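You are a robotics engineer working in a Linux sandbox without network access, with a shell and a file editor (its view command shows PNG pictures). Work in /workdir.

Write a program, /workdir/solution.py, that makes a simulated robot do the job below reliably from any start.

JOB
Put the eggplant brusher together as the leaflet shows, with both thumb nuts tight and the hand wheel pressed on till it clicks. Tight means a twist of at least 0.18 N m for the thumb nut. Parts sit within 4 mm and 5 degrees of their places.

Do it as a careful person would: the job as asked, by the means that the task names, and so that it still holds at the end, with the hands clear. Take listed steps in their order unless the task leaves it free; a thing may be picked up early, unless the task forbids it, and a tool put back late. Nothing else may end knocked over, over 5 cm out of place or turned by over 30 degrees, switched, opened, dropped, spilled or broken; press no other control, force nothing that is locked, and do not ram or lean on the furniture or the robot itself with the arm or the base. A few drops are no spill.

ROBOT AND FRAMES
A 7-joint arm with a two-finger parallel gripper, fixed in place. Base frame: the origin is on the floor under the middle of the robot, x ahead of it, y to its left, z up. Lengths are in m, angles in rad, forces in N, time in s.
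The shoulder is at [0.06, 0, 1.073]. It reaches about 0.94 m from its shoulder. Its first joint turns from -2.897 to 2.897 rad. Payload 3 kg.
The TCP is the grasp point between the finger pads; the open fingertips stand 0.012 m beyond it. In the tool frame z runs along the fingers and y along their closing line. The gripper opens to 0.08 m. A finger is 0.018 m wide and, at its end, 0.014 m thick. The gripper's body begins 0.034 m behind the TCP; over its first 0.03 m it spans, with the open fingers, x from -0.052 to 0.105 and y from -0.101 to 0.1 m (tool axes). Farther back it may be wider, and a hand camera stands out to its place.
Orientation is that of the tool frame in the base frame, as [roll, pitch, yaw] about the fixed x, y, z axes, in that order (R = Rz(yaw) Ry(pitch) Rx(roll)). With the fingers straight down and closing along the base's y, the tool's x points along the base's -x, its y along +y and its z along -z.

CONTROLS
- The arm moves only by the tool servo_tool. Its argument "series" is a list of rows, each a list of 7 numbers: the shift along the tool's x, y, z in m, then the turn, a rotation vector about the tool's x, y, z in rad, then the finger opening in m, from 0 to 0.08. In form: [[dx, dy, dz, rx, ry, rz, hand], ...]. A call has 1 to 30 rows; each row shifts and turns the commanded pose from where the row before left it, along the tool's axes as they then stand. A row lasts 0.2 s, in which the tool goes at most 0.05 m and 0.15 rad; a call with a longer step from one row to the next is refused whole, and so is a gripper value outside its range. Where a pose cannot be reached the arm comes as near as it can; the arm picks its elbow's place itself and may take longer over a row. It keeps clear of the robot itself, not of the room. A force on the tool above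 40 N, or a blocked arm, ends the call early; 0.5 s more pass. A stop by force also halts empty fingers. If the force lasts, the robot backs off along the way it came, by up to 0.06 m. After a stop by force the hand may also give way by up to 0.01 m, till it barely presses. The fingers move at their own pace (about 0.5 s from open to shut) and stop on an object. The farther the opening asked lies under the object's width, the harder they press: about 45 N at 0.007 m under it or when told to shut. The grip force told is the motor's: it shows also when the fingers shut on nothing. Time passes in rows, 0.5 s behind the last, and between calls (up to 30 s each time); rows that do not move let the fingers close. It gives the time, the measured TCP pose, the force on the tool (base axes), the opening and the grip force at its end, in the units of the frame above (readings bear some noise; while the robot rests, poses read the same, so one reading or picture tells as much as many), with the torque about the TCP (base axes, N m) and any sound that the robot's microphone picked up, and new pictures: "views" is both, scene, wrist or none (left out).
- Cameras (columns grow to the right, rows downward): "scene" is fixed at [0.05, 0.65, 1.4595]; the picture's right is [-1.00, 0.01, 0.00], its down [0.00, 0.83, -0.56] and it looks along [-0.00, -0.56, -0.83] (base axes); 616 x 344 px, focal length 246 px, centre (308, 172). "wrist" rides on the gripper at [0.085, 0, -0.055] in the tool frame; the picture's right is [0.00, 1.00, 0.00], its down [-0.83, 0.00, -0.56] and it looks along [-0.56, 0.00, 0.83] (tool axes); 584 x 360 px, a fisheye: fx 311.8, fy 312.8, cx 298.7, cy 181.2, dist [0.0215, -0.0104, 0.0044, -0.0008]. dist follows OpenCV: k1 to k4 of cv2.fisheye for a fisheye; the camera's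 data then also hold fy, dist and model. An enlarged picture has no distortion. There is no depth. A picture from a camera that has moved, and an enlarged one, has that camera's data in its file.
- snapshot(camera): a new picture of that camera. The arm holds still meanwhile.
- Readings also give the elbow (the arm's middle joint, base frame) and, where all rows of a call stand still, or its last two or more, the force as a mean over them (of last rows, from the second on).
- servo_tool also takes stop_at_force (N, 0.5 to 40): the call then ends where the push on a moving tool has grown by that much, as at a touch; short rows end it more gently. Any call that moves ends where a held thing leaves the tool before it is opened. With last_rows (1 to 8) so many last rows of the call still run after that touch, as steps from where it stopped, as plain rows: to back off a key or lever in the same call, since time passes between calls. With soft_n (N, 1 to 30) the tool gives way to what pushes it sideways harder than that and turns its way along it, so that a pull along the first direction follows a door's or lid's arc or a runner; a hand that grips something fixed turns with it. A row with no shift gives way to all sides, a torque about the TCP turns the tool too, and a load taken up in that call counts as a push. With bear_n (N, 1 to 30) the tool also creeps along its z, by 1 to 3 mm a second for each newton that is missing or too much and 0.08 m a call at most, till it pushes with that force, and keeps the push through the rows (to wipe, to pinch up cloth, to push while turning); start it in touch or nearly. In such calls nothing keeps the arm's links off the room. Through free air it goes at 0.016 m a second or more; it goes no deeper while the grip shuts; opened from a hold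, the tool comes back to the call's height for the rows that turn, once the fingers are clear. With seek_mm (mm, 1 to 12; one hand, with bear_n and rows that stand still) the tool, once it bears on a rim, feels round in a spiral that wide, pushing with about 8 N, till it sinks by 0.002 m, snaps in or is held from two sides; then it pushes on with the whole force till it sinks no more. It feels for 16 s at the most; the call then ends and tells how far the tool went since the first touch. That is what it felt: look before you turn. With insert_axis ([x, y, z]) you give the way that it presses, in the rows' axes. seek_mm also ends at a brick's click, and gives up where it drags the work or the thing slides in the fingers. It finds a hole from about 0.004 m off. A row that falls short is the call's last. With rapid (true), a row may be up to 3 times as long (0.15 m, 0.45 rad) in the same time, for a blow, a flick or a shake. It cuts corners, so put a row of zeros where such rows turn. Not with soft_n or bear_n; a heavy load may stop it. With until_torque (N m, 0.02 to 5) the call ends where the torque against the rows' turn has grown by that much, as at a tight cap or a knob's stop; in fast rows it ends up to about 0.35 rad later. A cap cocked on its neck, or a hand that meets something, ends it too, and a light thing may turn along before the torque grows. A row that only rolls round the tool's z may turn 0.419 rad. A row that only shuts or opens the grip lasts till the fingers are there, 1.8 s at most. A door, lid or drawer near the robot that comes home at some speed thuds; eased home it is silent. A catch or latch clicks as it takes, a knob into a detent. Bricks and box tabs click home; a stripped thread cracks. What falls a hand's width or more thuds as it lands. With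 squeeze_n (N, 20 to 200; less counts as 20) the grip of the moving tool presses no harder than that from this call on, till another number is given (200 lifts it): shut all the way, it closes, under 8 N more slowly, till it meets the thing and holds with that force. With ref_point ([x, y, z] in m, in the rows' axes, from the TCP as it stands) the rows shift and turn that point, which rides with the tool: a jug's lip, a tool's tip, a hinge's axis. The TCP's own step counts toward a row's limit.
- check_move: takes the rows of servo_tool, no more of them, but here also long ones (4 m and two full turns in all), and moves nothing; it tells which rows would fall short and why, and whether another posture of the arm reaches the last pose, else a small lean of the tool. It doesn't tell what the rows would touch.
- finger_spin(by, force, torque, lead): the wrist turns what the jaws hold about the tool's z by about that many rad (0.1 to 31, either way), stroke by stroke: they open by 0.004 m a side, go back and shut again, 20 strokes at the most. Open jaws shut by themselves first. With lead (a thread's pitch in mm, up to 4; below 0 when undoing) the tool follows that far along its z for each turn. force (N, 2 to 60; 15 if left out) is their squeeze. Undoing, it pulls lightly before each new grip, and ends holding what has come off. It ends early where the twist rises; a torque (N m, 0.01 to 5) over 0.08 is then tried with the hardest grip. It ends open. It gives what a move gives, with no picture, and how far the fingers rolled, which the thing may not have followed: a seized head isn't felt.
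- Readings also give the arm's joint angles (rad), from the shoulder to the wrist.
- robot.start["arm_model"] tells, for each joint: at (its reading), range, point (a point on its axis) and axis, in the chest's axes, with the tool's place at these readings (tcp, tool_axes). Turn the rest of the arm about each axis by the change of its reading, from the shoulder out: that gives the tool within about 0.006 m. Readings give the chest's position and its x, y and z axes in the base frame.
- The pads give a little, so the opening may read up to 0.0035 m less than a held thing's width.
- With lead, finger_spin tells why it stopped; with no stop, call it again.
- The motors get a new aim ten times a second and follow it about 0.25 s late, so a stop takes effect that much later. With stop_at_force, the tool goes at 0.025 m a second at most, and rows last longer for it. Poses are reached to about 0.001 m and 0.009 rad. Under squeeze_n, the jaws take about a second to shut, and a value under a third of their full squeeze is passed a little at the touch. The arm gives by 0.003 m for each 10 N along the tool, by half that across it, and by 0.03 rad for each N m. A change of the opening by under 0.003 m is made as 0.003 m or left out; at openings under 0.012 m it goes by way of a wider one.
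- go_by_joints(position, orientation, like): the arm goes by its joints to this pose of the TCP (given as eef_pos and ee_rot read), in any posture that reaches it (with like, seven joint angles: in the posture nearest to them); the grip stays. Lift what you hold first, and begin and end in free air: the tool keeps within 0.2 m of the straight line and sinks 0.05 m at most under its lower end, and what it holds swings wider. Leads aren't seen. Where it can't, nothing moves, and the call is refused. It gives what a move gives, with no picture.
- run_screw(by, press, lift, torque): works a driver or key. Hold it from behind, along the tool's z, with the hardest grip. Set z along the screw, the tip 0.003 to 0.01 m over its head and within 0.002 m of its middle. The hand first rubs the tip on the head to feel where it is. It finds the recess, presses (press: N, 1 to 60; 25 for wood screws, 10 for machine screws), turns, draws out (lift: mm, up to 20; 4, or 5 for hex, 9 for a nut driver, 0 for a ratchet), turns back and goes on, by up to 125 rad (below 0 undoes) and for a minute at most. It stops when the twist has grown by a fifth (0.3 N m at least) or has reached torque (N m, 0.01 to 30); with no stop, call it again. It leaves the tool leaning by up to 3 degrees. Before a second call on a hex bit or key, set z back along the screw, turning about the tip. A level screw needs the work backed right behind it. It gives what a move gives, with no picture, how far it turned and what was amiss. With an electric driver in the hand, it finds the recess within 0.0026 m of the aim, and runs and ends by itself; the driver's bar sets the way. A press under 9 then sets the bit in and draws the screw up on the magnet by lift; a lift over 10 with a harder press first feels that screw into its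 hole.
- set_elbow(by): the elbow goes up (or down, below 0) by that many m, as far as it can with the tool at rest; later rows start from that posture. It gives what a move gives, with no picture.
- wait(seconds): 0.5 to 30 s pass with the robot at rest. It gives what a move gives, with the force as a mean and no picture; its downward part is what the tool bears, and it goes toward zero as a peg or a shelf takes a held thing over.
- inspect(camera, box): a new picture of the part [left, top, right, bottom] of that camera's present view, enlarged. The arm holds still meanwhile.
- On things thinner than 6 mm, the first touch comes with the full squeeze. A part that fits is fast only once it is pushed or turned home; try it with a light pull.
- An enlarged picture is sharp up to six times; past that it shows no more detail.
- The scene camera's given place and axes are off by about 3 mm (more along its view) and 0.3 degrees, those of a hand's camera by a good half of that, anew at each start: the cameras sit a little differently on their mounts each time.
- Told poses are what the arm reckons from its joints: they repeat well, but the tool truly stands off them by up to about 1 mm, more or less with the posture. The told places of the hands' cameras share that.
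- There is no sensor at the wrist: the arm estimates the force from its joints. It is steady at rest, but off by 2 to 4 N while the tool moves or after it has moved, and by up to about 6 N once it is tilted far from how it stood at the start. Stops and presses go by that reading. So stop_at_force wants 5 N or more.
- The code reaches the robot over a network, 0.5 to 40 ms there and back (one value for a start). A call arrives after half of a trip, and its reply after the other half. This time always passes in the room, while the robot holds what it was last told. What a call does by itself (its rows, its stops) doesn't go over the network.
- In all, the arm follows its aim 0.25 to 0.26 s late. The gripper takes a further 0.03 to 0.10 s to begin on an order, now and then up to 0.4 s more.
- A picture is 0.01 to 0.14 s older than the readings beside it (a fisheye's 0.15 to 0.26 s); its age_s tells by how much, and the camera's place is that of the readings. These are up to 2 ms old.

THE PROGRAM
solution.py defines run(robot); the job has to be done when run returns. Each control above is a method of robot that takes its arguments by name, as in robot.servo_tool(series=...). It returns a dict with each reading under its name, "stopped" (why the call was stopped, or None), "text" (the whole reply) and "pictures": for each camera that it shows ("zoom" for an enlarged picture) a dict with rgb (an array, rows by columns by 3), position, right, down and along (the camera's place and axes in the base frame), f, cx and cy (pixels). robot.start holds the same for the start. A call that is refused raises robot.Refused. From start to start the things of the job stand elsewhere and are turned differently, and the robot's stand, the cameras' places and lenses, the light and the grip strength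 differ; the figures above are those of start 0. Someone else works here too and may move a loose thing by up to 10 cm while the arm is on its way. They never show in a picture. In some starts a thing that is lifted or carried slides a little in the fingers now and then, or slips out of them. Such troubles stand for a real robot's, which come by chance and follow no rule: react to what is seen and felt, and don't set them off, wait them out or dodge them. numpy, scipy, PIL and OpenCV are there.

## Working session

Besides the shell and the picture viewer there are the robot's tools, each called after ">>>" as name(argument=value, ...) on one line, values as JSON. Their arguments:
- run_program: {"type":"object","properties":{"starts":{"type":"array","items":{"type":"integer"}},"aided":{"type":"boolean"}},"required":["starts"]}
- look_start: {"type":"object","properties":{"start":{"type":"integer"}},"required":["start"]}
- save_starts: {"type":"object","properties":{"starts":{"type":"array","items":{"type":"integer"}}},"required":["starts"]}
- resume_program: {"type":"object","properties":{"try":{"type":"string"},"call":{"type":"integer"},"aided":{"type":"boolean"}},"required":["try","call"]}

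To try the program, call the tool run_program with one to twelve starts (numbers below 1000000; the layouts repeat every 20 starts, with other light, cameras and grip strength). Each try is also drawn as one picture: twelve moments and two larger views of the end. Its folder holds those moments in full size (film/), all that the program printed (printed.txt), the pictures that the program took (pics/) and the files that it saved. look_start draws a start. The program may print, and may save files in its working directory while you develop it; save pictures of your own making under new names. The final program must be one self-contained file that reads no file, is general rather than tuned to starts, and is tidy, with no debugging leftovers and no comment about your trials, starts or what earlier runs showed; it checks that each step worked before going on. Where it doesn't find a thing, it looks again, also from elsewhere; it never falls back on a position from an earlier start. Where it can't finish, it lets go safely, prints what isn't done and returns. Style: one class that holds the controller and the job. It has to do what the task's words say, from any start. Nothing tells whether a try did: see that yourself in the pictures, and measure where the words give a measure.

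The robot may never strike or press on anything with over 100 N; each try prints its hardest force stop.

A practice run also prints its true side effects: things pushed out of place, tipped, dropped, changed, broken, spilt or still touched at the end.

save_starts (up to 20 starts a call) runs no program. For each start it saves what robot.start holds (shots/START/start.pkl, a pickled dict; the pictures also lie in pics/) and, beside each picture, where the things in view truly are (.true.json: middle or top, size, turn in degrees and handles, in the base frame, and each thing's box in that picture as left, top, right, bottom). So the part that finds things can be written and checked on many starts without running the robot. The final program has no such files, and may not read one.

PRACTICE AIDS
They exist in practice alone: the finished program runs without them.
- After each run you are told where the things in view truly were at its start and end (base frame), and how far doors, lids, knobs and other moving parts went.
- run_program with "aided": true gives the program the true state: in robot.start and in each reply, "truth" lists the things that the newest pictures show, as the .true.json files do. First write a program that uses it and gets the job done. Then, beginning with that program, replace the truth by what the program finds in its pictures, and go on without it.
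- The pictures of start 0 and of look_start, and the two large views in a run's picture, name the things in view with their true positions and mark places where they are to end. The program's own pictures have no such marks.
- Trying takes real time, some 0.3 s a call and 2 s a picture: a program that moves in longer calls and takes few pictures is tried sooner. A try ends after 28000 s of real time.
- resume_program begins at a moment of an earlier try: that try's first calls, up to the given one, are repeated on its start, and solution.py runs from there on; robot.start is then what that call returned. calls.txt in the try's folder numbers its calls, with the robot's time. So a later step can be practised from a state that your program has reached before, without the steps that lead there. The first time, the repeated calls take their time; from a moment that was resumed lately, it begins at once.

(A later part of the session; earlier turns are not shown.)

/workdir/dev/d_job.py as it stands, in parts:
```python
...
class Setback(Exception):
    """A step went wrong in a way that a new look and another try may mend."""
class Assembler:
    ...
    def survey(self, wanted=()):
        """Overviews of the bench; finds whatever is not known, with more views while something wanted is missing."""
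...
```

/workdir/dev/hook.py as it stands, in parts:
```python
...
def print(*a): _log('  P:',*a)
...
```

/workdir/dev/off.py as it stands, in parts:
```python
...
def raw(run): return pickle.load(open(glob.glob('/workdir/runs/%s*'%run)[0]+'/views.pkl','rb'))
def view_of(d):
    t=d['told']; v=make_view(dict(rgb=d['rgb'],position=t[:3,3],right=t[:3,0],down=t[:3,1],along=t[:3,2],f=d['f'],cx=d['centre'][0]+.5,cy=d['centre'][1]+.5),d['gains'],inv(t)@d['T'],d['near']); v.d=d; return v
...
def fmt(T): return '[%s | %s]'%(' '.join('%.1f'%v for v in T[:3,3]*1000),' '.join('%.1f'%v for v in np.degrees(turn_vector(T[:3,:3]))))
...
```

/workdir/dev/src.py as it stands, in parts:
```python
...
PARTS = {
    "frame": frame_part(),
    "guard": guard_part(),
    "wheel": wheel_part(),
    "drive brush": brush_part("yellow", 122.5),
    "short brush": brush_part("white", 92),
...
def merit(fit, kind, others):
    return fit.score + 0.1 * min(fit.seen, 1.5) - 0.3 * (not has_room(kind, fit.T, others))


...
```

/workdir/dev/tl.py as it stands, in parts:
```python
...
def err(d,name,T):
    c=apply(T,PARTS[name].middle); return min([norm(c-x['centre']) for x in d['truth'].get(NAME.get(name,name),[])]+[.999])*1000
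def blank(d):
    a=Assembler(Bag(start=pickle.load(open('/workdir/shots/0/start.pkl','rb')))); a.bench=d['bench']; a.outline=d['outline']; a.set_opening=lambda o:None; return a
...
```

View /workdir/v/a.png

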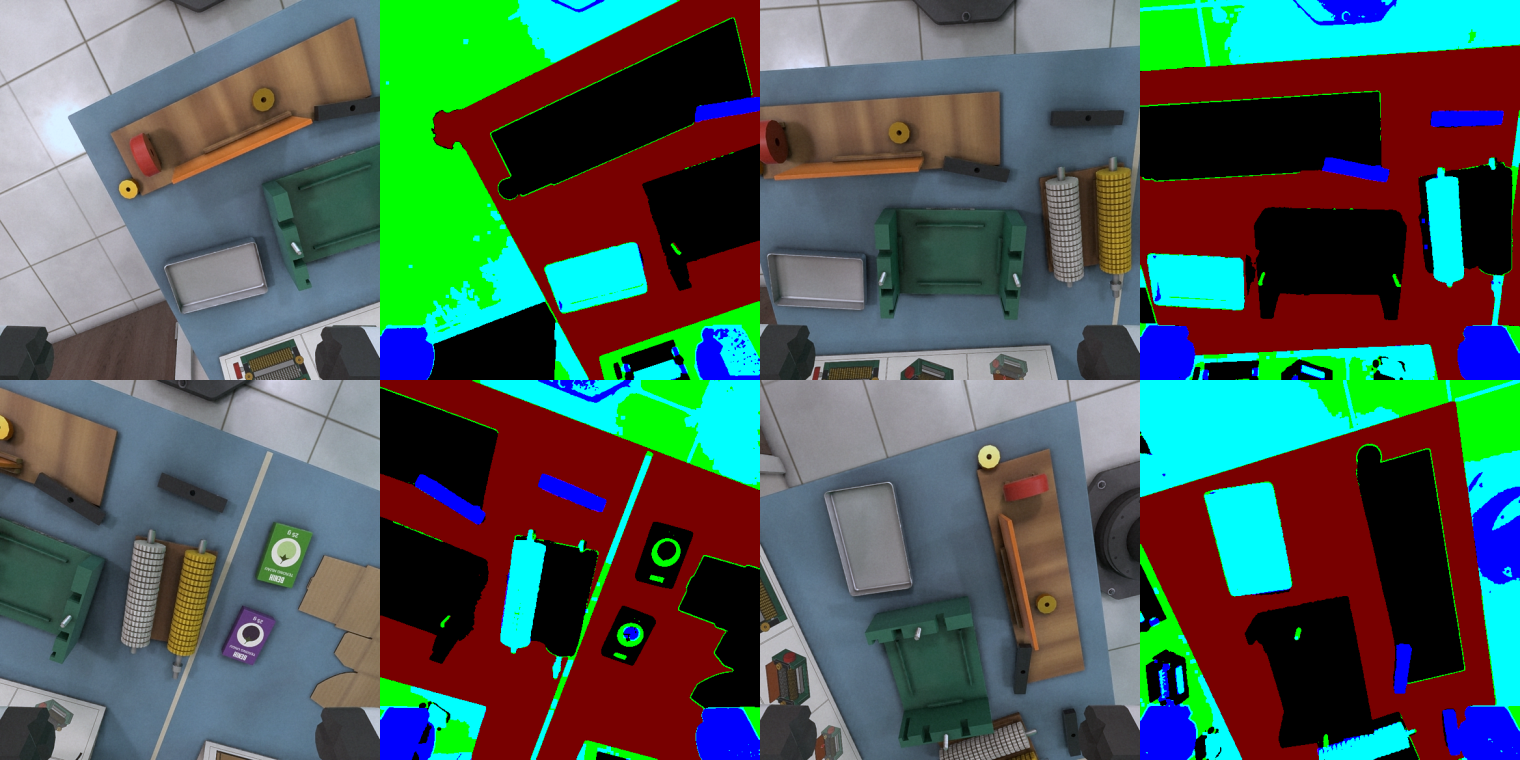

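```bash
cd /workdir && cat dev/b_parts.py; cat dev/tl.py; grep -n "search\|survey" runs/035_start275/log.txt | head -40 | cut -c1-220
```

```text
# ---------------------------------------------------------------- the hand and the parts

def fingers(opening):
    half = opening / MM / 2
    return [row for s in (1, -1) for row in ((-9, 9, s * half, s * (half + 14), -10, 12),
                                             (-10, 10, s * (half + 4), s * (half + 21), -20, -10),
                                             (-11, 11, s * (half + 8), s * (half + 27), -36, -20))]


def hand(opening):
    return blocks(fingers(opening) + [(-20, 20, -102, 102, -115, -35), (-53, -20, -17, 17, -90, -45),
                                      (20, 75, -7, 7, -105, -68), (72, 111, -16, 16, -92, -48),
                                      (-50, 50, -50, 50, -260, -95)])


def grips(width, points, headings, base=np.eye(3), back=0):
    """Grips on a part: at each (x, y, z, cost), closing along each heading, swung round the closing line.

    back: how far the TCP stays short of the point, along the fingers.
    """
    swings = [0, 8, -8] + [s * a for a in range(15, 180, 15) for s in (1, -1)] + [180]
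    turns = [base @ angles(z=heading) @ angles(y=swing) @ DOWN for heading, swing in product(headings, swings)]
    return [(drawn(x, y, z, R) @ drawn(0, 0, -back), cost, width * MM) for (x, y, z, cost), R in product(points, turns)]


def part(colour, painted, bulk, spacing, steel=(), holes=(), rests=(np.eye(3),), yaws=180, axis=None, twin=None,
         holds=(), crisp_from=-99, steady=0, fewest=1):
    """A kind of thing: its solids (painted in its colour, or bare steel), its blocks and its edge points.

    spacing, fewest: how far apart its edge points are, and how many the shortest edge has.
    rests: the ways it can lie, best first. axis: 0 or 2 if it is round about its x or z.
    twin: the turn that makes it look almost the same. holds: its grips.
    crisp_from: the height under which its edges are too rounded to measure by.
    steady: from how many degrees of tilt it falls back onto its rest.
    """
    solids = list(painted) + list(steel)
    samples, bare = [], []
    for owner, edges in [(s, s.edges) for s in solids] + [(None, h) for h in holes]:
        for a, b, first, second in edges:
            n = max(fewest, int(norm(b - a) / (spacing * MM)))
            points = a + (np.arange(n)[:, None] + 0.5) / n * (b - a)
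            points = points[points[:, 2] > crisp_from * MM]
            for other in solids:
                if owner is not None and other is not owner:
                    points = points[(other.offsets - points @ other.normals.T).min(1) < -0.4 * MM]
            samples += [(p, unit(b - a), first, second) for p in points]
            bare += [any(owner is s for s in steel)] * len(points)
    points, tangents, first, second = np.array(samples).transpose(1, 0, 2)
    corners = np.vstack([s.corners for s in solids])
    low, high = corners.min(0), corners.max(0)
    return Bag(colour=colour, colours={colour}, solids=solids, painted=painted, blocks=blocks(bulk), corners=corners,
               middle=(low + high) / 2, size=(high - low).max(), height=(high - low)[2],
               rests=rests, steady=steady, yaws=yaws, axis=axis, twin=twin, points=points, tangents=tangents, bare=np.array(bare),
               first=first, second=second, sharp=(first * second).sum(1) < 0.7,
               grips=np.array([g[0] for g in holds]), costs=np.array([g[1] for g in holds], float),
               widths=np.array([g[2] for g in holds]))


def joined(kind, other, at):
    """How a kind of thing looks with another one seated on it."""
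    def placed(solids):
        return [Bag(corners=apply(at, s.corners), normals=s.normals @ R.T, offsets=s.offsets + s.normals @ R.T @ at[:3, 3])
                for s in solids]

    R = at[:3, :3]
    whole = Bag(**vars(kind))
    whole.colours = kind.colours | other.colours
    whole.solids, whole.painted = kind.solids + placed(other.solids), kind.painted + placed(other.painted)
    added = dict(points=apply(at, other.points), tangents=other.tangents @ R.T, first=other.first @ R.T,
                 second=other.second @ R.T, sharp=other.sharp, bare=np.ones_like(other.bare))
    for name, rows in added.items():
        setattr(whole, name, np.concatenate([getattr(kind, name), rows]))
    return whole


def frame_part():
    solids, bulk = [box(-96, 96, -70, 70, 0, 10)], [(-96, 96, -70, 70, 0, 10)]
    for s in (1, -1):
        solids += [box(s * 78, s * 96, -70, 55.5, 10, 55), box(s * 78, s * 96, 55.5, 70, 10, 30),
                   box(s * 84, s * 96, 55.5, 64.5, 30, 74), box(s * 78, s * 96, 64.5, 70, 30, 74)]
        solids += [box(s * 78, s * 96, a, b, 55, 74) for a, b in ((-70, -35.7), (-22.3, 22.3), (35.7, 55.5))]
        solids += [box(s * 93, s * 96, y - 6.7, y + 6.7, 55, 74) for y in (-29, 29) if (s, y) != (1, -29)]
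        bulk += [(s * 78, s * 96, -70, 55.5, 0, 74), (s * 84, s * 96, 55.5, 70, 0, 74), (s * 78, s * 84, 64.5, 70, 0, 74),
                 (s * 84, s * 90, -3, 3, 74, 102), (-50, 50, s * 46, s * 50, 10, 14)]
    studs = [cylinder(3, 74, 102, centre=(x, 0), sides=12) for x in (87, -87)]
    holds = grips(18, [(x, y, 70, 0) for x in (87, -87) for y in (-59, 0, 61)], (90, 270))
    return part("green", solids, bulk, 3, steel=studs, twin=pose(R=angles(z=180)), crisp_from=1, holds=holds)


def pan_part():
    outline = [(70, -41), (70, 41), (66.5, 44.5), (-66.5, 44.5), (-70, 41), (-70, -41), (-66.5, -44.5), (66.5, -44.5)]
    bulk = [(-70.5, 70.5, -44.5, 44.5, 0, 1)]
    holds = []
    for s in (1, -1):
        bulk += [(-70.5, 70.5, s * 43.5, s * 44.5, 0, 22), (s * 69.5, s * 70.5, -44.5, 44.5, 0, 22)]
        holds += grips(3, [(x, s * 44, z, abs(x) / 2 + 3 * (z - 17)) for x in (0, 15, -15, 30, -30, 45, -45)
                           for z in (17, 20)], (0, 180))
        holds += grips(3, [(s * 70, y, 19, 25 + abs(y) / 2) for y in (0, 20, -20)], (90, 270))
    return part("white", [prism(outline, 0, 22)], bulk, 2, holds=holds, crisp_from=21.5)


def brush_part(colour, end):
    driven = end > 107
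    steel = [cylinder(5, -92, end, ALONG_X, sides=16)] + [cylinder(8, 97.5, 107.5, ALONG_X, sides=16)] * driven
    bulk = [(-72, 72, -y, y, -z, z) for y, z in ((20.7, 6), (18.5, 12), (12, 18.5), (6, 20.7))]
    points = [(x, 0, z, abs(x) / 2 + z - 3) for x in (0, 15, -15, 30, -30, 45, -45) for z in (3, 6)]
    holds = [g for roll in (0, 10, -10, 20, -20, 30, -30) for g in grips(
        41, [(*angles(x=roll) @ p[:3], p[3]) for p in points], (0, 180), base=angles(x=roll))]
    return part(colour, [cylinder(20.7, -72, 72, ALONG_X)], bulk + [(-92, end, -5, 5, -5, 5)], 3, steel=steel,
                axis=0, twin=pose(R=angles(z=180)) if driven else None, holds=holds)


def keeper_part():
    bulk = [(-9, 9, -45, 45, 8, 20), (-5, 5, 24.2, 33.8, 0, 8), (-5, 5, -33.8, -24.2, 0, 8)]
    along = (0, 6, -6, 14, -14, 22, -22, 30, -30, 38, -38)
    holds = grips(18, [(0, y, z, abs(y) + 2 * abs(z - 20.5)) for y in along for z in (10, 16, 20.5)], (90, 270))
    holds += grips(18, [(0, y, 4, 20 + abs(y)) for y in along[:7]], (90, 270))
    holds += grips(12, [(x, y, 14, 20) for x in (8, -8) for y in (0, 10, -10)], (0, 180), base=angles(x=90))
    return part("dark", [box(*row) for row in bulk], bulk, 1.5, yaws=360, holes=[hole(4, 20, 1), hole(4, 8, -1)],
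                rests=(np.eye(3), angles(x=90), angles(y=90), angles(y=180)),
                twin=drawn(0, 0, 28, angles(y=180)), holds=holds)


def nut_part():
    bulk = [(-13.3, 13.3, -6, 6, 4, 16), (-6, 6, -13.3, 13.3, 4, 16), (-10, 10, -10, 10, 4, 16), (-7, 7, -7, 7, 0, 4)]
    holds = [g for z, back, cost in ((10, 6, 0), (10, 9, 8), (5, 9, 20))
             for g in grips(26.5, [(0, 0, z, cost)], range(0, 360, 10), back=back)]
    return part("brass", [cylinder(13.2, 4, 16), cylinder(8, 0, 4)], bulk, 1.5, yaws=360, axis=2, holds=holds,
                rests=(np.eye(3), angles(y=90), angles(y=180), angles(y=45)),
                steady=15, holes=[hole(3.3, 16, 1), hole(3.3, 0, -1)], twin=drawn(0, 0, 20, angles(y=180)))


def wheel_part():
    bulk = [(0, 19, -y, y, -z, z) for y, z in ((27, 9), (23.5, 16), (16, 23.5), (9, 27))]
    holds = [g for roll, (x, back, cost) in product(range(0, 360, 15), ((9, 2, 0), (13, 2, 5), (5, 2, 5), (13, 6, 15), (5, 6, 15)))
             for g in grips(53.5, [(x, 0, 0, cost)], (0, 180), angles(x=roll), back)]
    return part("red", [cylinder(26.8, 0, 16, ALONG_X, sides=32), cylinder(24, 16, 19, ALONG_X, sides=32)], bulk, 2,
                rests=(np.eye(3), angles(y=-90), angles(y=90)), yaws=360, holes=[hole(5.1, 0, -1, ALONG_X)],
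                axis=0, twin=drawn(19, 0, 0, angles(z=180)), holds=holds, steady=8)


def guard_part():
    bulk = [(-83, 83, -2.5, 2.5, 0, 85)]
    holds = [g for side, heading in ((-1, 0), (1, 180)) for g in grips(  # off its middle, the camera sees one end whole
        5, [(side * x, 0, z, abs(x - 35) / 2 + z - 72) for x in range(-65, 66, 20) for z in (72, 79)], [heading])]
    return part("orange", [box(-82.6, 82.6, -2.45, 2.45, 0.3, 84.7)], bulk, 4, fewest=20,
                rests=(np.eye(3), angles(x=90)), holds=holds)


def plain_part(colour, bulk):
    return part(colour, [box(*bulk[0])], bulk, 5)


ALONG_X = np.array([[0.0, 0, 1], [1, 0, 0], [0, 1, 0]])
PARTS = {
    "frame": frame_part(),
    "guard": guard_part(),
    "wheel": wheel_part(),
    "drive brush": brush_part("yellow", 122.5),
    "short brush": brush_part("white", 92),
    "pan": pan_part(),
    "keeper": keeper_part(),
    "nut": nut_part(),
    "board": plain_part("wood", [(-165, 165, -47, 47, 0, 8), (-15, 95, 23, 39, 0, 24), (115, 145, -28, 20, 0, 18)]),
    "packet": plain_part("print", [(-26, 26, -40, 40, 0, 18)]),
}
WRIST = blocks([(-80, 80, -80, 80, -75, 75)])
LEAFLET = plain_part("any", [(-215, 215, 0, 6, 0, 315)])
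ROLLER_REST = plain_part("wood", [(-75, 75, -58, 58, 0, 13)])


def seat(name, kind, point, turns, depth, way=(0, 0, -1), slant=MOST_LEAN, slack=4):
    """A place on the frame: the poses that a part may take there, and the way and depth by which it goes in.

    slant: how far the fingers may be off plumb there. slack: how far short the hand may bring it.
    """
    return Bag(name=name, kind=PARTS[kind], poses=np.array([drawn(*point, R) for R in turns]),
               depth=depth * MM, way=np.array(way, float), entry=np.array(way) * -(depth + 8) * MM,
               slant=slant, slack=slack * MM)


EITHER_WAY = [angles(z=0), angles(z=180)]
ROLLED = [angles(x=a) for a in range(-40, 41, 10)]
ANY_HEADING = [angles(z=a) for a in range(0, 360, 30)]
SEATS = [
    seat("dirt pan", "pan", (0, 0, 10), EITHER_WAY, 6, slack=6),
    seat("drive brush", "drive brush", (0, -29, 60), ROLLED, 19),
    seat("short brush", "short brush", (0, 29, 60), [a @ b for a, b in product(EITHER_WAY, ROLLED)], 19),
    seat("right keeper", "keeper", (87, 0, 66), EITHER_WAY, 28, slack=6),
    seat("left keeper", "keeper", (-87, 0, 66), EITHER_WAY, 28, slack=6),
    seat("right thumb nut", "nut", (87, 0, 86), ANY_HEADING, 16, slant=4, slack=11),
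    seat("left thumb nut", "nut", (-87, 0, 86), ANY_HEADING, 16, slant=4, slack=11),
    seat("hand wheel", "wheel", (107.5, -29, 60), [angles(x=a) for a in range(0, 360, 15)], 15, (-1, 0, 0), slack=10),
    seat("splash guard", "guard", (0, 60, 30), EITHER_WAY, 44, slack=6),
]
KIT = ["frame", "guard", "board", "wheel", "drive brush", "short brush", "pan", "keeper", "keeper", "nut", "nut",
       "packet", "packet"]

# replay of the recorded close looks and first surveys against the truth
exec(open('/workdir/dev/off.py').read())
import re
NAME={'frame':'brusher frame','guard':'splash guard','wheel':'hand wheel','pan':'dirt pan','keeper':'bearing keeper','nut':'thumb nut','board':'fittings board','packet':'seed packet'}
def err(d,name,T):
    c=apply(T,PARTS[name].middle); return min([norm(c-x['centre']) for x in d['truth'].get(NAME.get(name,name),[])]+[.999])*1000
def blank(d):
    a=Assembler(Bag(start=pickle.load(open('/workdir/shots/0/start.pkl','rb')))); a.bench=d['bench']; a.outline=d['outline']; a.set_opening=lambda o:None; return a
def setup(v):
    a=blank(v.d)
    for t in things(v):
        if t.name=='leaflet': a.leaflet.T=t.T
        elif t.name=='roller rest': a.fixtures.append(t)
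        else: next(x for x in a.things if x.name==t.name and x.T is None).T=t.T
    a.station=a.frame.T; return a
def relocate(run,R,lo,hi,name,dropped=False):
    vs=[view_of(d) for d in R if 'rgb' in d and lo<d['n']<=hi][:2]; a=setup(vs[0]); c=on_level(vs[0],vs[0].centre,a.bench+.02)
    t=min((x for x in a.things if x.name==name and x.T is not None),key=lambda x:norm((x.T[:3,3]-c)[:2])); t.dropped=dropped
    for v in vs: a.mark_field(v)
    a.look_at=lambda *x,**k:vs; a.update=lambda *x:False
    try: a.locate(t)
    except Setback: return None,vs,t
    return err(vs[-1].d,name,t.T),vs,t
if __name__=='__main__':
  for run in sys.argv[2:]:
    R=raw(run); log=open(glob.glob('/workdir/runs/%s*'%run)[0]+'/log.txt').read(); out=[]; n=0
    if 'l' in sys.argv[1]:
      for lo,hi,sb,name in re.findall(r'^locate #(\d+)-(\d+) (SETBACK the|[\d.]+s) (keeper|nut|wheel|pan|guard|drive brush|short brush)',log,re.M):
        e,vs,t=relocate(run,R,int(lo),int(hi),name); n+=1
        if e is None or e>2.5 or 'SET' in sb: out.append('%s#%s%s:%s'%(name,lo,'*'*('SET' in sb),e and round(e,1)))
    if 's' in sys.argv[1]:
      for lo,hi in re.findall(r'^calibrate #\d+-(\d+).*\n(?:.*\n)*?survey #\d+-(\d+)',log,re.M):
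        vs=[view_of(d) for d in R if 'rgb' in d and int(lo)<d['n']<=int(hi)][:3]; a=blank(vs[0].d); a.frame.T=dict(vs[0].d['things'])['frame']; a.station=a.frame.T
        q=list(vs)
        def look(*x,**k):
            if not q: raise Setback('')
            return [q.pop(0)]
        a.look=look; t0=time.time()
        try: a.survey([t for t in a.things if t.name!='packet'])
        except Setback: pass
        d=dict(truth={}); [d['truth'].setdefault(k,[]).extend(x) for v in vs for k,x in v.d['truth'].items()]
        out.append('survey#%s %.0fs '%(lo,time.time()-t0)+' '.join('%s:%s'%(t.name[:3],'?' if t.T is None else '%.0f'%err(d,t.name,t.T)) for t in a.things if t.T is None or err(d,t.name,t.T)>(10 if t.name=='board' else 5)))
    print(run,n,' | '.join(out),flush=True)
3:survey #25-53 SETBACK not found: keeper, keeper
8:survey #53-81 SETBACK not found: short brush, keeper, keeper
11:survey #81-109 SETBACK not found: keeper
14:survey #109-137 SETBACK not found: keeper
17:survey #137-147 7.4s fra:1 gua:1 boa:9 whe:1 dri:2 sho:280 pan:390 kee:346 kee:278 nut:1 nut:2 pac:3 pac:3 d39
24:survey #174-184 6.7s fra:2 gua:2 boa:9 whe:1 dri:2 sho:280 pan:395 kee:345 kee:250 nut:1 nut:2 pac:3 pac:2 d45
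31:survey #191-201 1.9s fra:2 gua:2 boa:9 whe:1 dri:2 sho:280 pan:3 kee:345 kee:250 nut:2 nut:2 pac:3 pac:2 d53
33:survey #208-218 6.1s fra:2 gua:2 boa:9 whe:1 dri:2 sho:280 pan:2 kee:? kee:250 nut:2 nut:2 pac:3 pac:3 d56
65:survey #297-307 10.3s fra:2 gua:2 boa:9 whe:1 sho:519 kee:? kee:? nut:2 nut:2 pac:3 pac:3 d82
86:survey #341-351 14.0s fra:2 gua:1 boa:9 whe:1 sho:285 kee:? kee:? nut:1 nut:2 pac:3 pac:3 d93
91:survey #358-368 13.2s fra:2 gua:2 boa:9 whe:1 sho:370 kee:172 kee:? nut:1 nut:2 pac:3 pac:3 d98
```

```bash
cd /workdir && cat > /tmp/w.py <<'E'
exec(open('/workdir/dev/tl.py').read().split("if __name__")[0])
R=raw('035_start275')
vs=[view_of(d) for d in R if 'rgb' in d and 25<d['n']<=53][:3]; a=blank(vs[0].d); a.frame.T=dict(vs[0].d['things'])['frame']; a.station=a.frame.T
q=list(vs)
def look(*x,**k):
    if not q: raise Setback('')
    return [q.pop(0)]
a.look=look
d=dict(truth={}); [d['truth'].setdefault(k,[]).extend(x) for v in vs for k,x in v.d['truth'].items()]
m0=measure
def measure(views,maps,kind,T,others,spread):
    f=m0(views,maps,kind,T,others,spread); n=[k for k in PARTS if PARTS[k] is kind][0]
    if n in('short brush','pan','drive brush'): print(n,fmt(f.T),np.round([f.score,f.filled,f.quality,f.seen,merit(f,kind,others)],2),round(err(d,n,f.T)))
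    return f
cp=colour_patches
def colour_patches(m,kind,level):
    for p in cp(m,kind,level):
        if kind is PARTS['short brush']: print('patch',round(p[0],2),np.round(p[2]*1000))
        yield p
try: a.survey([t for t in a.things if t.name!='packet'])
except Setback: pass
print(d['truth']['short brush'][0], d['truth']['dirt pan'][0])
print([ (t.name,fmt(t.T)) for t in a.things if t.T is not None])
E
python3 /tmp/w.py | cut -c1-400
```

```text
drive brush [329.9 543.8 767.3 | 0.1 -0.1 52.2] [0.9  0.89 0.82 1.98 1.05] 2
drive brush [329.9 543.7 767.4 | 0.0 -0.1 52.2] [0.9  0.89 0.81 1.98 1.05] 2
patch 0.75 [686. 289. 761.]
patch 0.56 [474.  59. 761.]
patch 0.5 [398. 140. 761.]
patch 0.72 [672. 284. 761.]
patch 0.51 [458. 101. 761.]
patch 0.45 [381. 185. 761.]
patch 0.44 [354. 492. 761.]
patch 0.32 [227. 307. 761.]
patch 0.29 [174. 401. 761.]
short brush [665.6 277.9 767.6 | -1.1 0.5 127.1] [0.49 0.43 0.44 1.93 0.64] 361
short brush [672.9 275.4 759.0 | -0.2 0.1 127.4] [0.51 0.47 0.46 1.96 0.66] 369
short brush [667.4 274.0 768.1 | 1.1 3.1 119.3] [0.32 0.28 0.27 1.97 0.47] 365
short brush [679.6 288.0 734.6 | -20.4 12.8 103.6] [0.25 0.22 0.29 1.92 0.4 ] 368
short brush [684.7 286.9 767.7 | 20.8 21.8 125.0] [0.27 0.15 0.28 1.97 0.42] 371
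short brush [668.5 276.1 765.3 | 1.9 -0.8 128.2] [0.49 0.46 0.43 1.95 0.64] 365
short brush [672.6 290.7 765.4 | 5.3 -14.9 104.5] [0.23 0.12 0.25 1.99 0.38] 359
short brush [668.8 282.9 751.3 | 14.8 -17.0 124.2] [0.25 0.22 0.28 1.92 0.4 ] 361
short brush [667.8 289.2 750.2 | 19.5 -5.8 116.2] [0.17 0.03 0.21 1.94 0.32] 357
short brush [667.3 288.6 752.4 | -29.8 -7.6 111.4] [0.24 0.2  0.27 1.91 0.39] 357
short brush [669.0 283.1 755.5 | -1.7 -5.7 127.8] [0.46 0.41 0.41 1.92 0.61] 361
short brush [677.1 272.2 755.3 | -12.5 15.0 118.4] [0.48 0.44 0.43 1.98 0.63] 374
short brush [666.6 279.3 764.4 | 0.9 -18.7 129.2] [0.48 0.45 0.41 1.93 0.63] 361
short brush [687.1 275.4 734.8 | 28.6 -14.7 123.6] [0.2  0.15 0.24 2.   0.35] 382
short brush [669.8 279.0 766.6 | -1.4 -12.0 125.1] [0.43 0.37 0.39 1.94 0.58] 364
short brush [668.0 275.7 766.5 | -1.7 -8.1 128.0] [0.5  0.45 0.45 1.95 0.65] 365
short brush [670.0 285.8 749.3 | 21.4 -30.3 123.2] [0.23 0.2  0.26 1.93 0.38] 361
short brush [673.3 271.9 764.9 | -19.0 14.9 117.4] [0.43 0.44 0.43 1.96 0.58] 371
short brush [668.1 277.1 764.4 | -5.0 -1.9 126.1] [0.51 0.45 0.46 1.94 0.66] 364
short brush [679.8 288.9 781.4 | 16.0 9.7 126.5] [0.29 0.14 0.33 1.98 0.44] 366
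short brush [677.3 280.9 744.4 | 16.5 31.4 124.9] [0.52 0.5  0.43 1.93 0.67] 370
short brush [671.5 280.4 754.8 | 15.1 25.8 126.6] [0.5  0.48 0.43 1.93 0.65] 365
short brush [654.6 299.9 757.9 | -0.9 49.2 101.5] [0.3  0.29 0.31 1.81 0.45] 340
short brush [680.4 282.4 737.0 | 26.9 31.9 129.8] [0.49 0.45 0.42 1.92 0.64] 372
short brush [684.1 273.8 741.9 | 12.6 37.9 119.8] [0.51 0.42 0.5  1.99 0.66] 380
short brush [672.1 289.0 742.3 | 32.4 34.4 131.8] [0.38 0.32 0.44 1.9  0.53] 361
short brush [681.6 277.4 741.1 | -2.0 31.1 115.9] [0.49 0.49 0.49 1.96 0.64] 376
short brush [678.5 276.4 747.7 | 1.2 41.1 110.6] [0.47 0.47 0.47 1.96 0.62] 373
short brush [684.1 277.4 728.5 | 12.9 35.8 112.8] [0.35 0.31 0.29 1.97 0.5 ] 379
short brush [677.7 279.1 743.2 | 15.5 19.1 117.2] [0.32 0.29 0.26 1.95 0.47] 371
short brush [682.1 274.9 736.1 | 11.8 11.4 122.4] [0.34 0.3  0.28 1.97 0.49] 378
short brush [674.6 277.5 753.2 | 7.3 67.2 84.1] [0.47 0.47 0.47 1.96 0.62] 369
short brush [672.2 287.0 745.1 | 15.0 17.1 129.1] [0.43 0.36 0.4  1.91 0.58] 362
short brush [704.3 291.0 735.7 | 9.5 -17.5 117.3] [0.27 0.16 0.28 1.99 0.42] 387
short brush [670.9 293.8 738.5 | 25.6 14.3 134.0] [0.33 0.28 0.38 1.87 0.48] 357
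short brush [690.5 288.5 710.2 | 31.8 44.4 126.6] [0.43 0.4  0.36 1.91 0.58] 380
short brush [685.2 280.1 733.8 | 8.2 47.9 112.1] [0.51 0.53 0.5  1.96 0.66] 377
short brush [671.9 286.8 746.0 | 18.1 23.2 128.6] [0.43 0.36 0.4  1.91 0.58] 362
short brush [698.0 302.3 748.2 | 10.1 52.0 116.0] [0.23 0.13 0.32 1.94 0.38] 374
short brush [669.5 271.8 771.4 | 21.9 60.7 111.3] [0.46 0.43 0.39 1.95 0.61] 368
short brush [670.5 284.9 750.8 | 29.8 41.9 127.4] [0.45 0.37 0.42 1.91 0.6 ] 361
short brush [685.3 280.2 733.2 | 3.5 39.0 115.5] [0.51 0.53 0.49 1.96 0.66] 377
short brush [691.2 293.0 746.3 | -7.1 62.2 127.0] [0.26 0.25 0.27 1.95 0.41] 374
short brush [685.3 277.3 735.2 | 18.6 29.2 126.8] [0.53 0.48 0.47 1.97 0.68] 379
short brush [686.7 281.6 735.3 | 20.4 33.0 116.5] [0.38 0.35 0.3  1.96 0.53] 378
short brush [675.6 271.7 758.8 | 15.2 44.3 117.1] [0.5  0.44 0.45 1.98 0.65] 373
short brush [690.5 271.8 738.3 | 40.6 44.7 128.6] [0.36 0.35 0.36 2.   0.51] 386
short brush [683.9 279.2 734.8 | -4.6 23.9 118.1] [0.53 0.52 0.54 1.96 0.68] 377
short brush [689.2 280.0 725.8 | 6.2 26.0 121.6] [0.55 0.49 0.52 1.96 0.7 ] 381
short brush [696.3 288.9 727.5 | 1.7 26.1 135.3] [0.33 0.26 0.31 1.94 0.48] 382
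short brush [684.2 273.9 741.4 | 5.0 24.6 122.6] [0.51 0.42 0.49 1.99 0.66] 380
short brush [686.1 282.6 722.0 | 12.1 20.0 118.7] [0.35 0.3  0.29 1.94 0.5 ] 378
short brush [696.1 297.8 724.9 | -14.9 35.2 118.5] [0.18 0.14 0.21 1.91 0.33] 377
short brush [682.4 287.4 720.7 | 0.1 36.7 102.2] [0.26 0.23 0.3  1.91 0.41] 372
short brush [694.2 278.0 727.7 | -16.9 9.4 117.6] [0.43 0.36 0.39 1.99 0.58] 386
short brush [688.0 278.4 729.1 | 7.6 12.9 127.4] [0.53 0.47 0.49 1.96 0.68] 381
short brush [682.6 278.0 739.4 | -4.3 28.0 117.1] [0.51 0.51 0.5  1.96 0.66] 376
short brush [685.1 283.4 727.0 | 11.6 15.2 128.6] [0.49 0.46 0.43 1.93 0.64] 376
short brush [677.5 285.0 738.2 | 35.3 31.1 134.2] [0.4  0.4  0.4  1.91 0.55] 368
short brush [691.2 287.5 704.5 | -2.2 30.9 129.5] [0.24 0.14 0.23 1.95 0.39] 382
short brush [676.7 280.0 754.9 | 21.9 17.7 116.8] [0.31 0.28 0.25 1.96 0.46] 369
short brush [688.1 278.4 729.0 | 13.0 25.1 125.6] [0.54 0.47 0.51 1.96 0.69] 381
short brush [707.6 314.8 746.1 | -1.7 6.4 125.3] [0.38 0.29 0.37 1.98 0.53] 376
short brush [677.2 301.0 729.1 | -22.9 19.8 93.5] [0.2  0.16 0.24 1.91 0.35] 359
short brush [685.5 287.1 725.9 | -5.9 -19.1 116.0] [0.3  0.23 0.27 1.92 0.45] 374
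short brush [686.1 274.8 737.8 | -3.8 36.1 110.9] [0.42 0.42 0.43 1.99 0.57] 381
short brush [686.4 270.9 742.4 | 28.1 17.5 135.1] [0.42 0.43 0.42 2.   0.57] 383
short brush [682.6 274.0 746.2 | -2.6 40.3 110.9] [0.41 0.42 0.39 1.99 0.56] 378
short brush [688.6 279.6 726.2 | 7.0 28.1 122.1] [0.54 0.48 0.49 1.96 0.69] 381
short brush [706.9 289.4 718.9 | 28.0 11.3 141.1] [0.12 0.12 0.13 1.99 0.27] 392
short brush [700.3 273.2 722.0 | 17.2 49.5 111.5] [0.39 0.3  0.39 2.   0.54] 395
short brush [694.6 301.2 730.5 | 4.5 14.3 96.6] [0.27 0.16 0.28 1.99 0.42] 374
short brush [690.6 267.2 744.7 | -9.0 17.9 114.9] [0.3  0.17 0.34 1.96 0.45] 389
short brush [696.0 284.6 733.3 | 5.9 7.6 116.3] [0.32 0.26 0.28 1.98 0.47] 384
short brush [683.9 273.9 742.3 | 8.2 31.5 121.0] [0.51 0.43 0.49 1.99 0.66] 379
short brush [690.4 277.5 725.5 | -29.1 46.3 84.7] [0.39 0.4  0.38 2.   0.54] 384
short brush [678.9 287.3 734.4 | -17.4 31.4 108.9] [0.4  0.41 0.4  1.91 0.55] 368
short brush [683.6 277.8 743.2 | 4.3 44.4 115.3] [0.41 0.4  0.42 1.97 0.56] 377
short brush [691.4 275.5 726.7 | -7.0 29.7 114.2] [0.4  0.41 0.39 1.99 0.55] 386
short brush [694.7 283.8 706.4 | -28.8 26.2 109.1] [0.27 0.3  0.24 1.95 0.42] 386
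short brush [689.6 280.0 724.9 | 9.5 31.1 121.7] [0.55 0.48 0.53 1.96 0.7 ] 382
short brush [690.5 286.8 733.3 | -15.8 30.7 96.4] [0.27 0.25 0.28 1.96 0.42] 378
pan [371.2 524.0 744.8 | -0.4 0.5 52.2] [0.54 0.28 0.71 1.28 0.37] 397
pan [363.5 514.6 745.7 | 0.6 0.5 52.2] [0.55 0.25 0.75 1.27 0.37] 397
pan [380.9 501.2 759.3 | -0.6 2.9 83.3] [0.27 0.08 0.35 1.52 0.12] 376
pan [360.0 517.7 744.1 | 8.3 6.7 42.7] [0.43 0.15 0.61 1.2  0.25] 400
pan [369.6 522.0 731.8 | -15.3 -3.6 32.2] [0.39 0.1  0.57 1.26 0.51] 400
pan [381.2 521.6 720.1 | -9.0 7.1 37.8] [0.3  0.1  0.4  1.46 0.44] 388
pan [363.5 521.0 727.1 | -6.9 2.2 42.4] [0.49 0.15 0.74 1.21 0.31] 402
pan [369.1 532.1 699.9 | 17.7 -3.3 49.6] [0.49 0.11 0.77 1.29 0.62] 403
pan [365.1 540.4 689.3 | 25.5 -5.6 41.9] [0.37 0.1  0.64 1.2  0.49] 411
pan [373.7 524.2 727.3 | -0.3 -17.0 56.3] [0.41 0.17 0.56 1.34 0.25] 396
pan [373.0 539.3 686.0 | -2.3 -19.9 41.1] [0.44 0.12 0.75 1.25 0.56] 410
pan [369.8 538.4 693.5 | 14.1 -8.4 54.2] [0.44 0.08 0.69 1.26 0.56] 408
pan [371.9 530.6 699.3 | 10.0 -0.1 41.5] [0.4  0.15 0.55 1.34 0.53] 401
pan [368.7 530.3 700.3 | 16.5 14.0 39.2] [0.33 0.13 0.53 1.33 0.46] 401
pan [384.4 532.2 704.7 | 38.3 -14.3 65.1] [0.31 0.15 0.47 1.57 0.16] 388
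pan [390.3 539.7 711.6 | -2.8 -3.3 52.3] [0.44 0.2  0.59 1.47 0.59] 393
pan [368.7 525.9 715.6 | 10.4 12.3 54.8] [0.46 0.15 0.67 1.32 0.29] 398
pan [371.3 515.9 699.5 | -6.4 -16.4 50.2] [0.38 0.09 0.57 1.47 0.52] 396
pan [375.2 536.4 702.2 | 14.9 -0.4 51.6] [0.44 0.08 0.71 1.32 0.58] 400
pan [371.0 535.9 692.4 | 18.1 -8.3 48.8] [0.43 0.1  0.75 1.3  0.56] 405
pan [379.4 540.5 710.0 | 22.6 13.6 39.5] [0.31 0.1  0.51 1.39 0.14] 397
pan [374.0 525.2 721.7 | 3.2 8.3 51.2] [0.51 0.22 0.7  1.34 0.35] 394
pan [372.2 535.3 697.1 | 17.4 -15.7 37.6] [0.38 0.14 0.62 1.3  0.51] 404
pan [370.1 544.9 698.6 | 41.4 -15.8 43.8] [0.34 0.08 0.59 1.21 0.16] 408
pan [377.7 515.0 703.9 | -13.0 -6.6 51.9] [0.48 0.17 0.7  1.55 0.63] 390
pan [372.0 516.8 698.4 | -12.8 -8.2 55.3] [0.39 0.1  0.58 1.47 0.54] 397
pan [369.2 523.1 701.6 | -1.7 2.7 58.9] [0.36 0.11 0.52 1.39 0.5 ] 400
pan [374.0 518.7 705.7 | -21.0 -4.5 40.4] [0.39 0.18 0.61 1.43 0.54] 397
pan [371.9 507.7 709.9 | -18.1 0.5 51.8] [0.43 0.15 0.61 1.54 0.58] 391
pan [381.9 510.9 688.3 | -26.8 -4.7 36.8] [0.26 0.06 0.46 1.65 0.41] 388
pan [378.6 528.7 688.9 | -9.9 -20.5 35.1] [0.4  0.15 0.64 1.44 0.54] 401
pan [382.7 513.1 704.6 | -15.6 -20.1 63.7] [0.27 0.1  0.44 1.62 0.42] 386
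pan [377.5 528.9 705.0 | -3.8 8.9 54.4] [0.46 0.11 0.7  1.39 0.6 ] 396
pan [379.4 513.7 705.2 | -23.4 -28.2 56.3] [0.37 0.18 0.56 1.6  0.52] 391
pan [374.1 532.2 695.0 | 16.8 0.8 65.6] [0.36 0.1  0.52 1.43 0.5 ] 399
pan [362.2 523.3 718.5 | -3.4 5.1 35.4] [0.41 0.09 0.64 1.2  0.53] 404
pan [372.2 525.7 705.7 | -12.8 -15.8 38.4] [0.45 0.18 0.71 1.34 0.58] 402
pan [374.3 510.3 708.8 | -27.1 -16.0 52.9] [0.42 0.21 0.63 1.56 0.57] 393
pan [371.1 518.9 722.0 | 0.4 -1.6 52.4] [0.56 0.25 0.76 1.38 0.69] 394
pan [382.2 529.7 728.5 | -21.6 9.8 48.2] [0.4  0.22 0.58 1.34 0.24] 394
pan [359.7 511.1 746.4 | -8.2 25.5 54.8] [0.38 0.2  0.56 1.23 0.21] 398
pan [362.3 523.4 729.6 | 9.2 15.2 49.3] [0.45 0.16 0.63 1.22 0.27] 401
pan [376.0 525.1 708.3 | -3.6 -2.5 49.0] [0.45 0.14 0.65 1.4  0.59] 395
pan [381.7 522.3 731.7 | -35.2 2.1 63.8] [0.4  0.17 0.63 1.47 0.55] 393
pan [371.1 514.9 713.8 | -6.9 2.6 51.8] [0.48 0.2  0.67 1.43 0.62] 393
pan [375.7 517.6 733.7 | -15.2 -5.3 52.2] [0.58 0.24 0.81 1.38 0.72] 392
pan [363.3 510.5 762.7 | -18.6 10.6 51.2] [0.45 0.24 0.66 1.22 0.27] 398
pan [381.9 522.4 730.6 | -22.2 1.8 52.1] [0.42 0.22 0.61 1.41 0.56] 391
pan [375.6 516.4 731.9 | -28.0 -21.6 44.6] [0.51 0.27 0.75 1.49 0.66] 395
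pan [377.9 517.9 735.6 | -26.1 -2.5 55.6] [0.43 0.24 0.62 1.43 0.57] 392
pan [382.3 526.4 731.1 | -10.8 -4.3 65.3] [0.35 0.16 0.45 1.44 0.5 ] 391
pan [381.0 515.7 728.8 | -22.7 -10.2 51.6] [0.5  0.19 0.8  1.51 0.65] 389
pan [375.2 519.1 730.2 | -17.3 -8.9 47.5] [0.44 0.24 0.65 1.38 0.58] 394
pan [384.5 529.4 733.1 | -35.6 -11.1 51.8] [0.45 0.25 0.66 1.48 0.6 ] 396
pan [370.9 526.3 742.7 | -15.1 -0.4 50.7] [0.48 0.18 0.68 1.23 0.3 ] 401
pan [383.5 528.7 720.7 | -1.2 -21.8 52.4] [0.41 0.25 0.58 1.43 0.56] 392
pan [370.9 518.8 722.4 | 0.6 -1.5 52.5] [0.55 0.26 0.75 1.37 0.69] 394
pan [370.8 513.4 747.8 | -18.3 -1.2 51.9] [0.57 0.26 0.78 1.34 0.41] 394
pan [374.9 519.7 734.9 | -15.9 5.4 51.7] [0.52 0.25 0.7  1.34 0.36] 393
pan [382.4 527.9 735.2 | -12.8 -6.1 52.0] [0.5  0.26 0.64 1.38 0.64] 393
pan [377.5 523.8 718.6 | -24.9 -4.5 60.1] [0.41 0.14 0.68 1.42 0.55] 396
pan [363.0 518.9 755.8 | -5.9 -3.8 42.7] [0.43 0.15 0.61 1.17 0.25] 402
pan [380.9 515.7 728.9 | -22.6 -10.0 51.7] [0.49 0.19 0.79 1.51 0.64] 389
pan [382.3 514.0 753.1 | -36.2 -10.1 56.9] [0.42 0.24 0.61 1.55 0.57] 388
pan [396.1 515.9 739.2 | -50.5 -25.0 64.3] [0.37 0.25 0.48 1.83 0.52] 381
pan [373.9 527.1 736.9 | -11.5 -36.2 38.1] [0.42 0.19 0.64 1.32 0.25] 402
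pan [371.7 528.8 730.3 | -14.4 20.0 55.7] [0.41 0.16 0.66 1.23 0.23] 400
pan [374.1 517.5 722.1 | -4.2 -13.9 52.5] [0.5  0.24 0.65 1.42 0.64] 393
pan [387.0 523.1 736.3 | -38.1 -10.5 51.8] [0.44 0.27 0.61 1.57 0.59] 390
pan [374.8 522.9 739.1 | -7.4 -4.0 52.1] [0.55 0.29 0.71 1.32 0.38] 395
pan [374.9 513.8 729.9 | -37.2 -40.1 61.9] [0.31 0.09 0.53 1.53 0.46] 396
pan [390.8 504.5 723.3 | -51.3 -10.0 57.6] [0.38 0.19 0.57 1.8  0.53] 378
pan [372.9 503.9 764.9 | -8.4 16.1 82.7] [0.29 0.04 0.44 1.43 0.13] 385
pan [377.6 512.2 743.4 | -17.9 -15.0 41.7] [0.38 0.22 0.54 1.47 0.53] 389
pan [370.2 517.8 721.4 | -6.8 13.9 50.1] [0.48 0.22 0.65 1.35 0.32] 394
pan [366.4 512.5 749.1 | -14.7 5.3 51.6] [0.57 0.28 0.77 1.28 0.4 ] 396
pan [373.2 536.3 742.8 | 8.8 3.7 43.1] [0.34 0.09 0.49 1.25 0.17] 401
pan [374.3 520.4 738.4 | -29.2 -13.5 49.6] [0.5  0.24 0.77 1.4  0.64] 398
pan [375.5 519.8 734.7 | -18.2 5.9 56.4] [0.45 0.19 0.71 1.35 0.29] 393
pan [378.0 520.6 730.4 | -23.3 -11.2 58.0] [0.44 0.21 0.67 1.44 0.59] 394
pan [384.3 516.9 717.3 | -42.7 -19.5 48.3] [0.49 0.25 0.72 1.72 0.64] 391
pan [375.9 520.7 723.7 | -14.8 -18.8 50.8] [0.45 0.25 0.65 1.41 0.59] 395
pan [380.5 523.8 736.1 | -32.6 -14.3 34.4] [0.34 0.14 0.54 1.44 0.48] 395
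{'name': 'short brush', 'centre': [0.382, 0.502, 0.769], 'size': [0.042, 0.042, 0.183], 'yaw': -38.0, 'tilt': 90, 'foot_top_z': [0.747, 0.791]} {'name': 'dirt pan', 'centre': [0.69, 0.288, 0.751], 'size': [0.141, 0.089, 0.022], 'yaw': -52.0, 'tilt': 0, 'foot_top_z': [0.74, 0.762]}
[('frame', '[526.0 410.0 740.0 | -0.0 -0.0 -49.3]'), ('guard', '[500.3 229.4 747.5 | -0.7 0.2 134.8]'), ('board', '[462.6 223.2 739.7 | -0.0 -0.0 -45.1]'), ('wheel', '[544.6 135.3 774.4 | -0.1 -0.3 -45.5]'), ('drive brush', '[329.9 543.8 767.3 | 0.1 -0.1 52.2]'), ('short brush', '[689.6 280.0 724.9 | 9.5 31.1 121.7]'), ('pan', '[375.7 517.6 733.7 | -15.2 -5.3 52.2]'), ('nut', '[437.2 243.3 747.7 |
```

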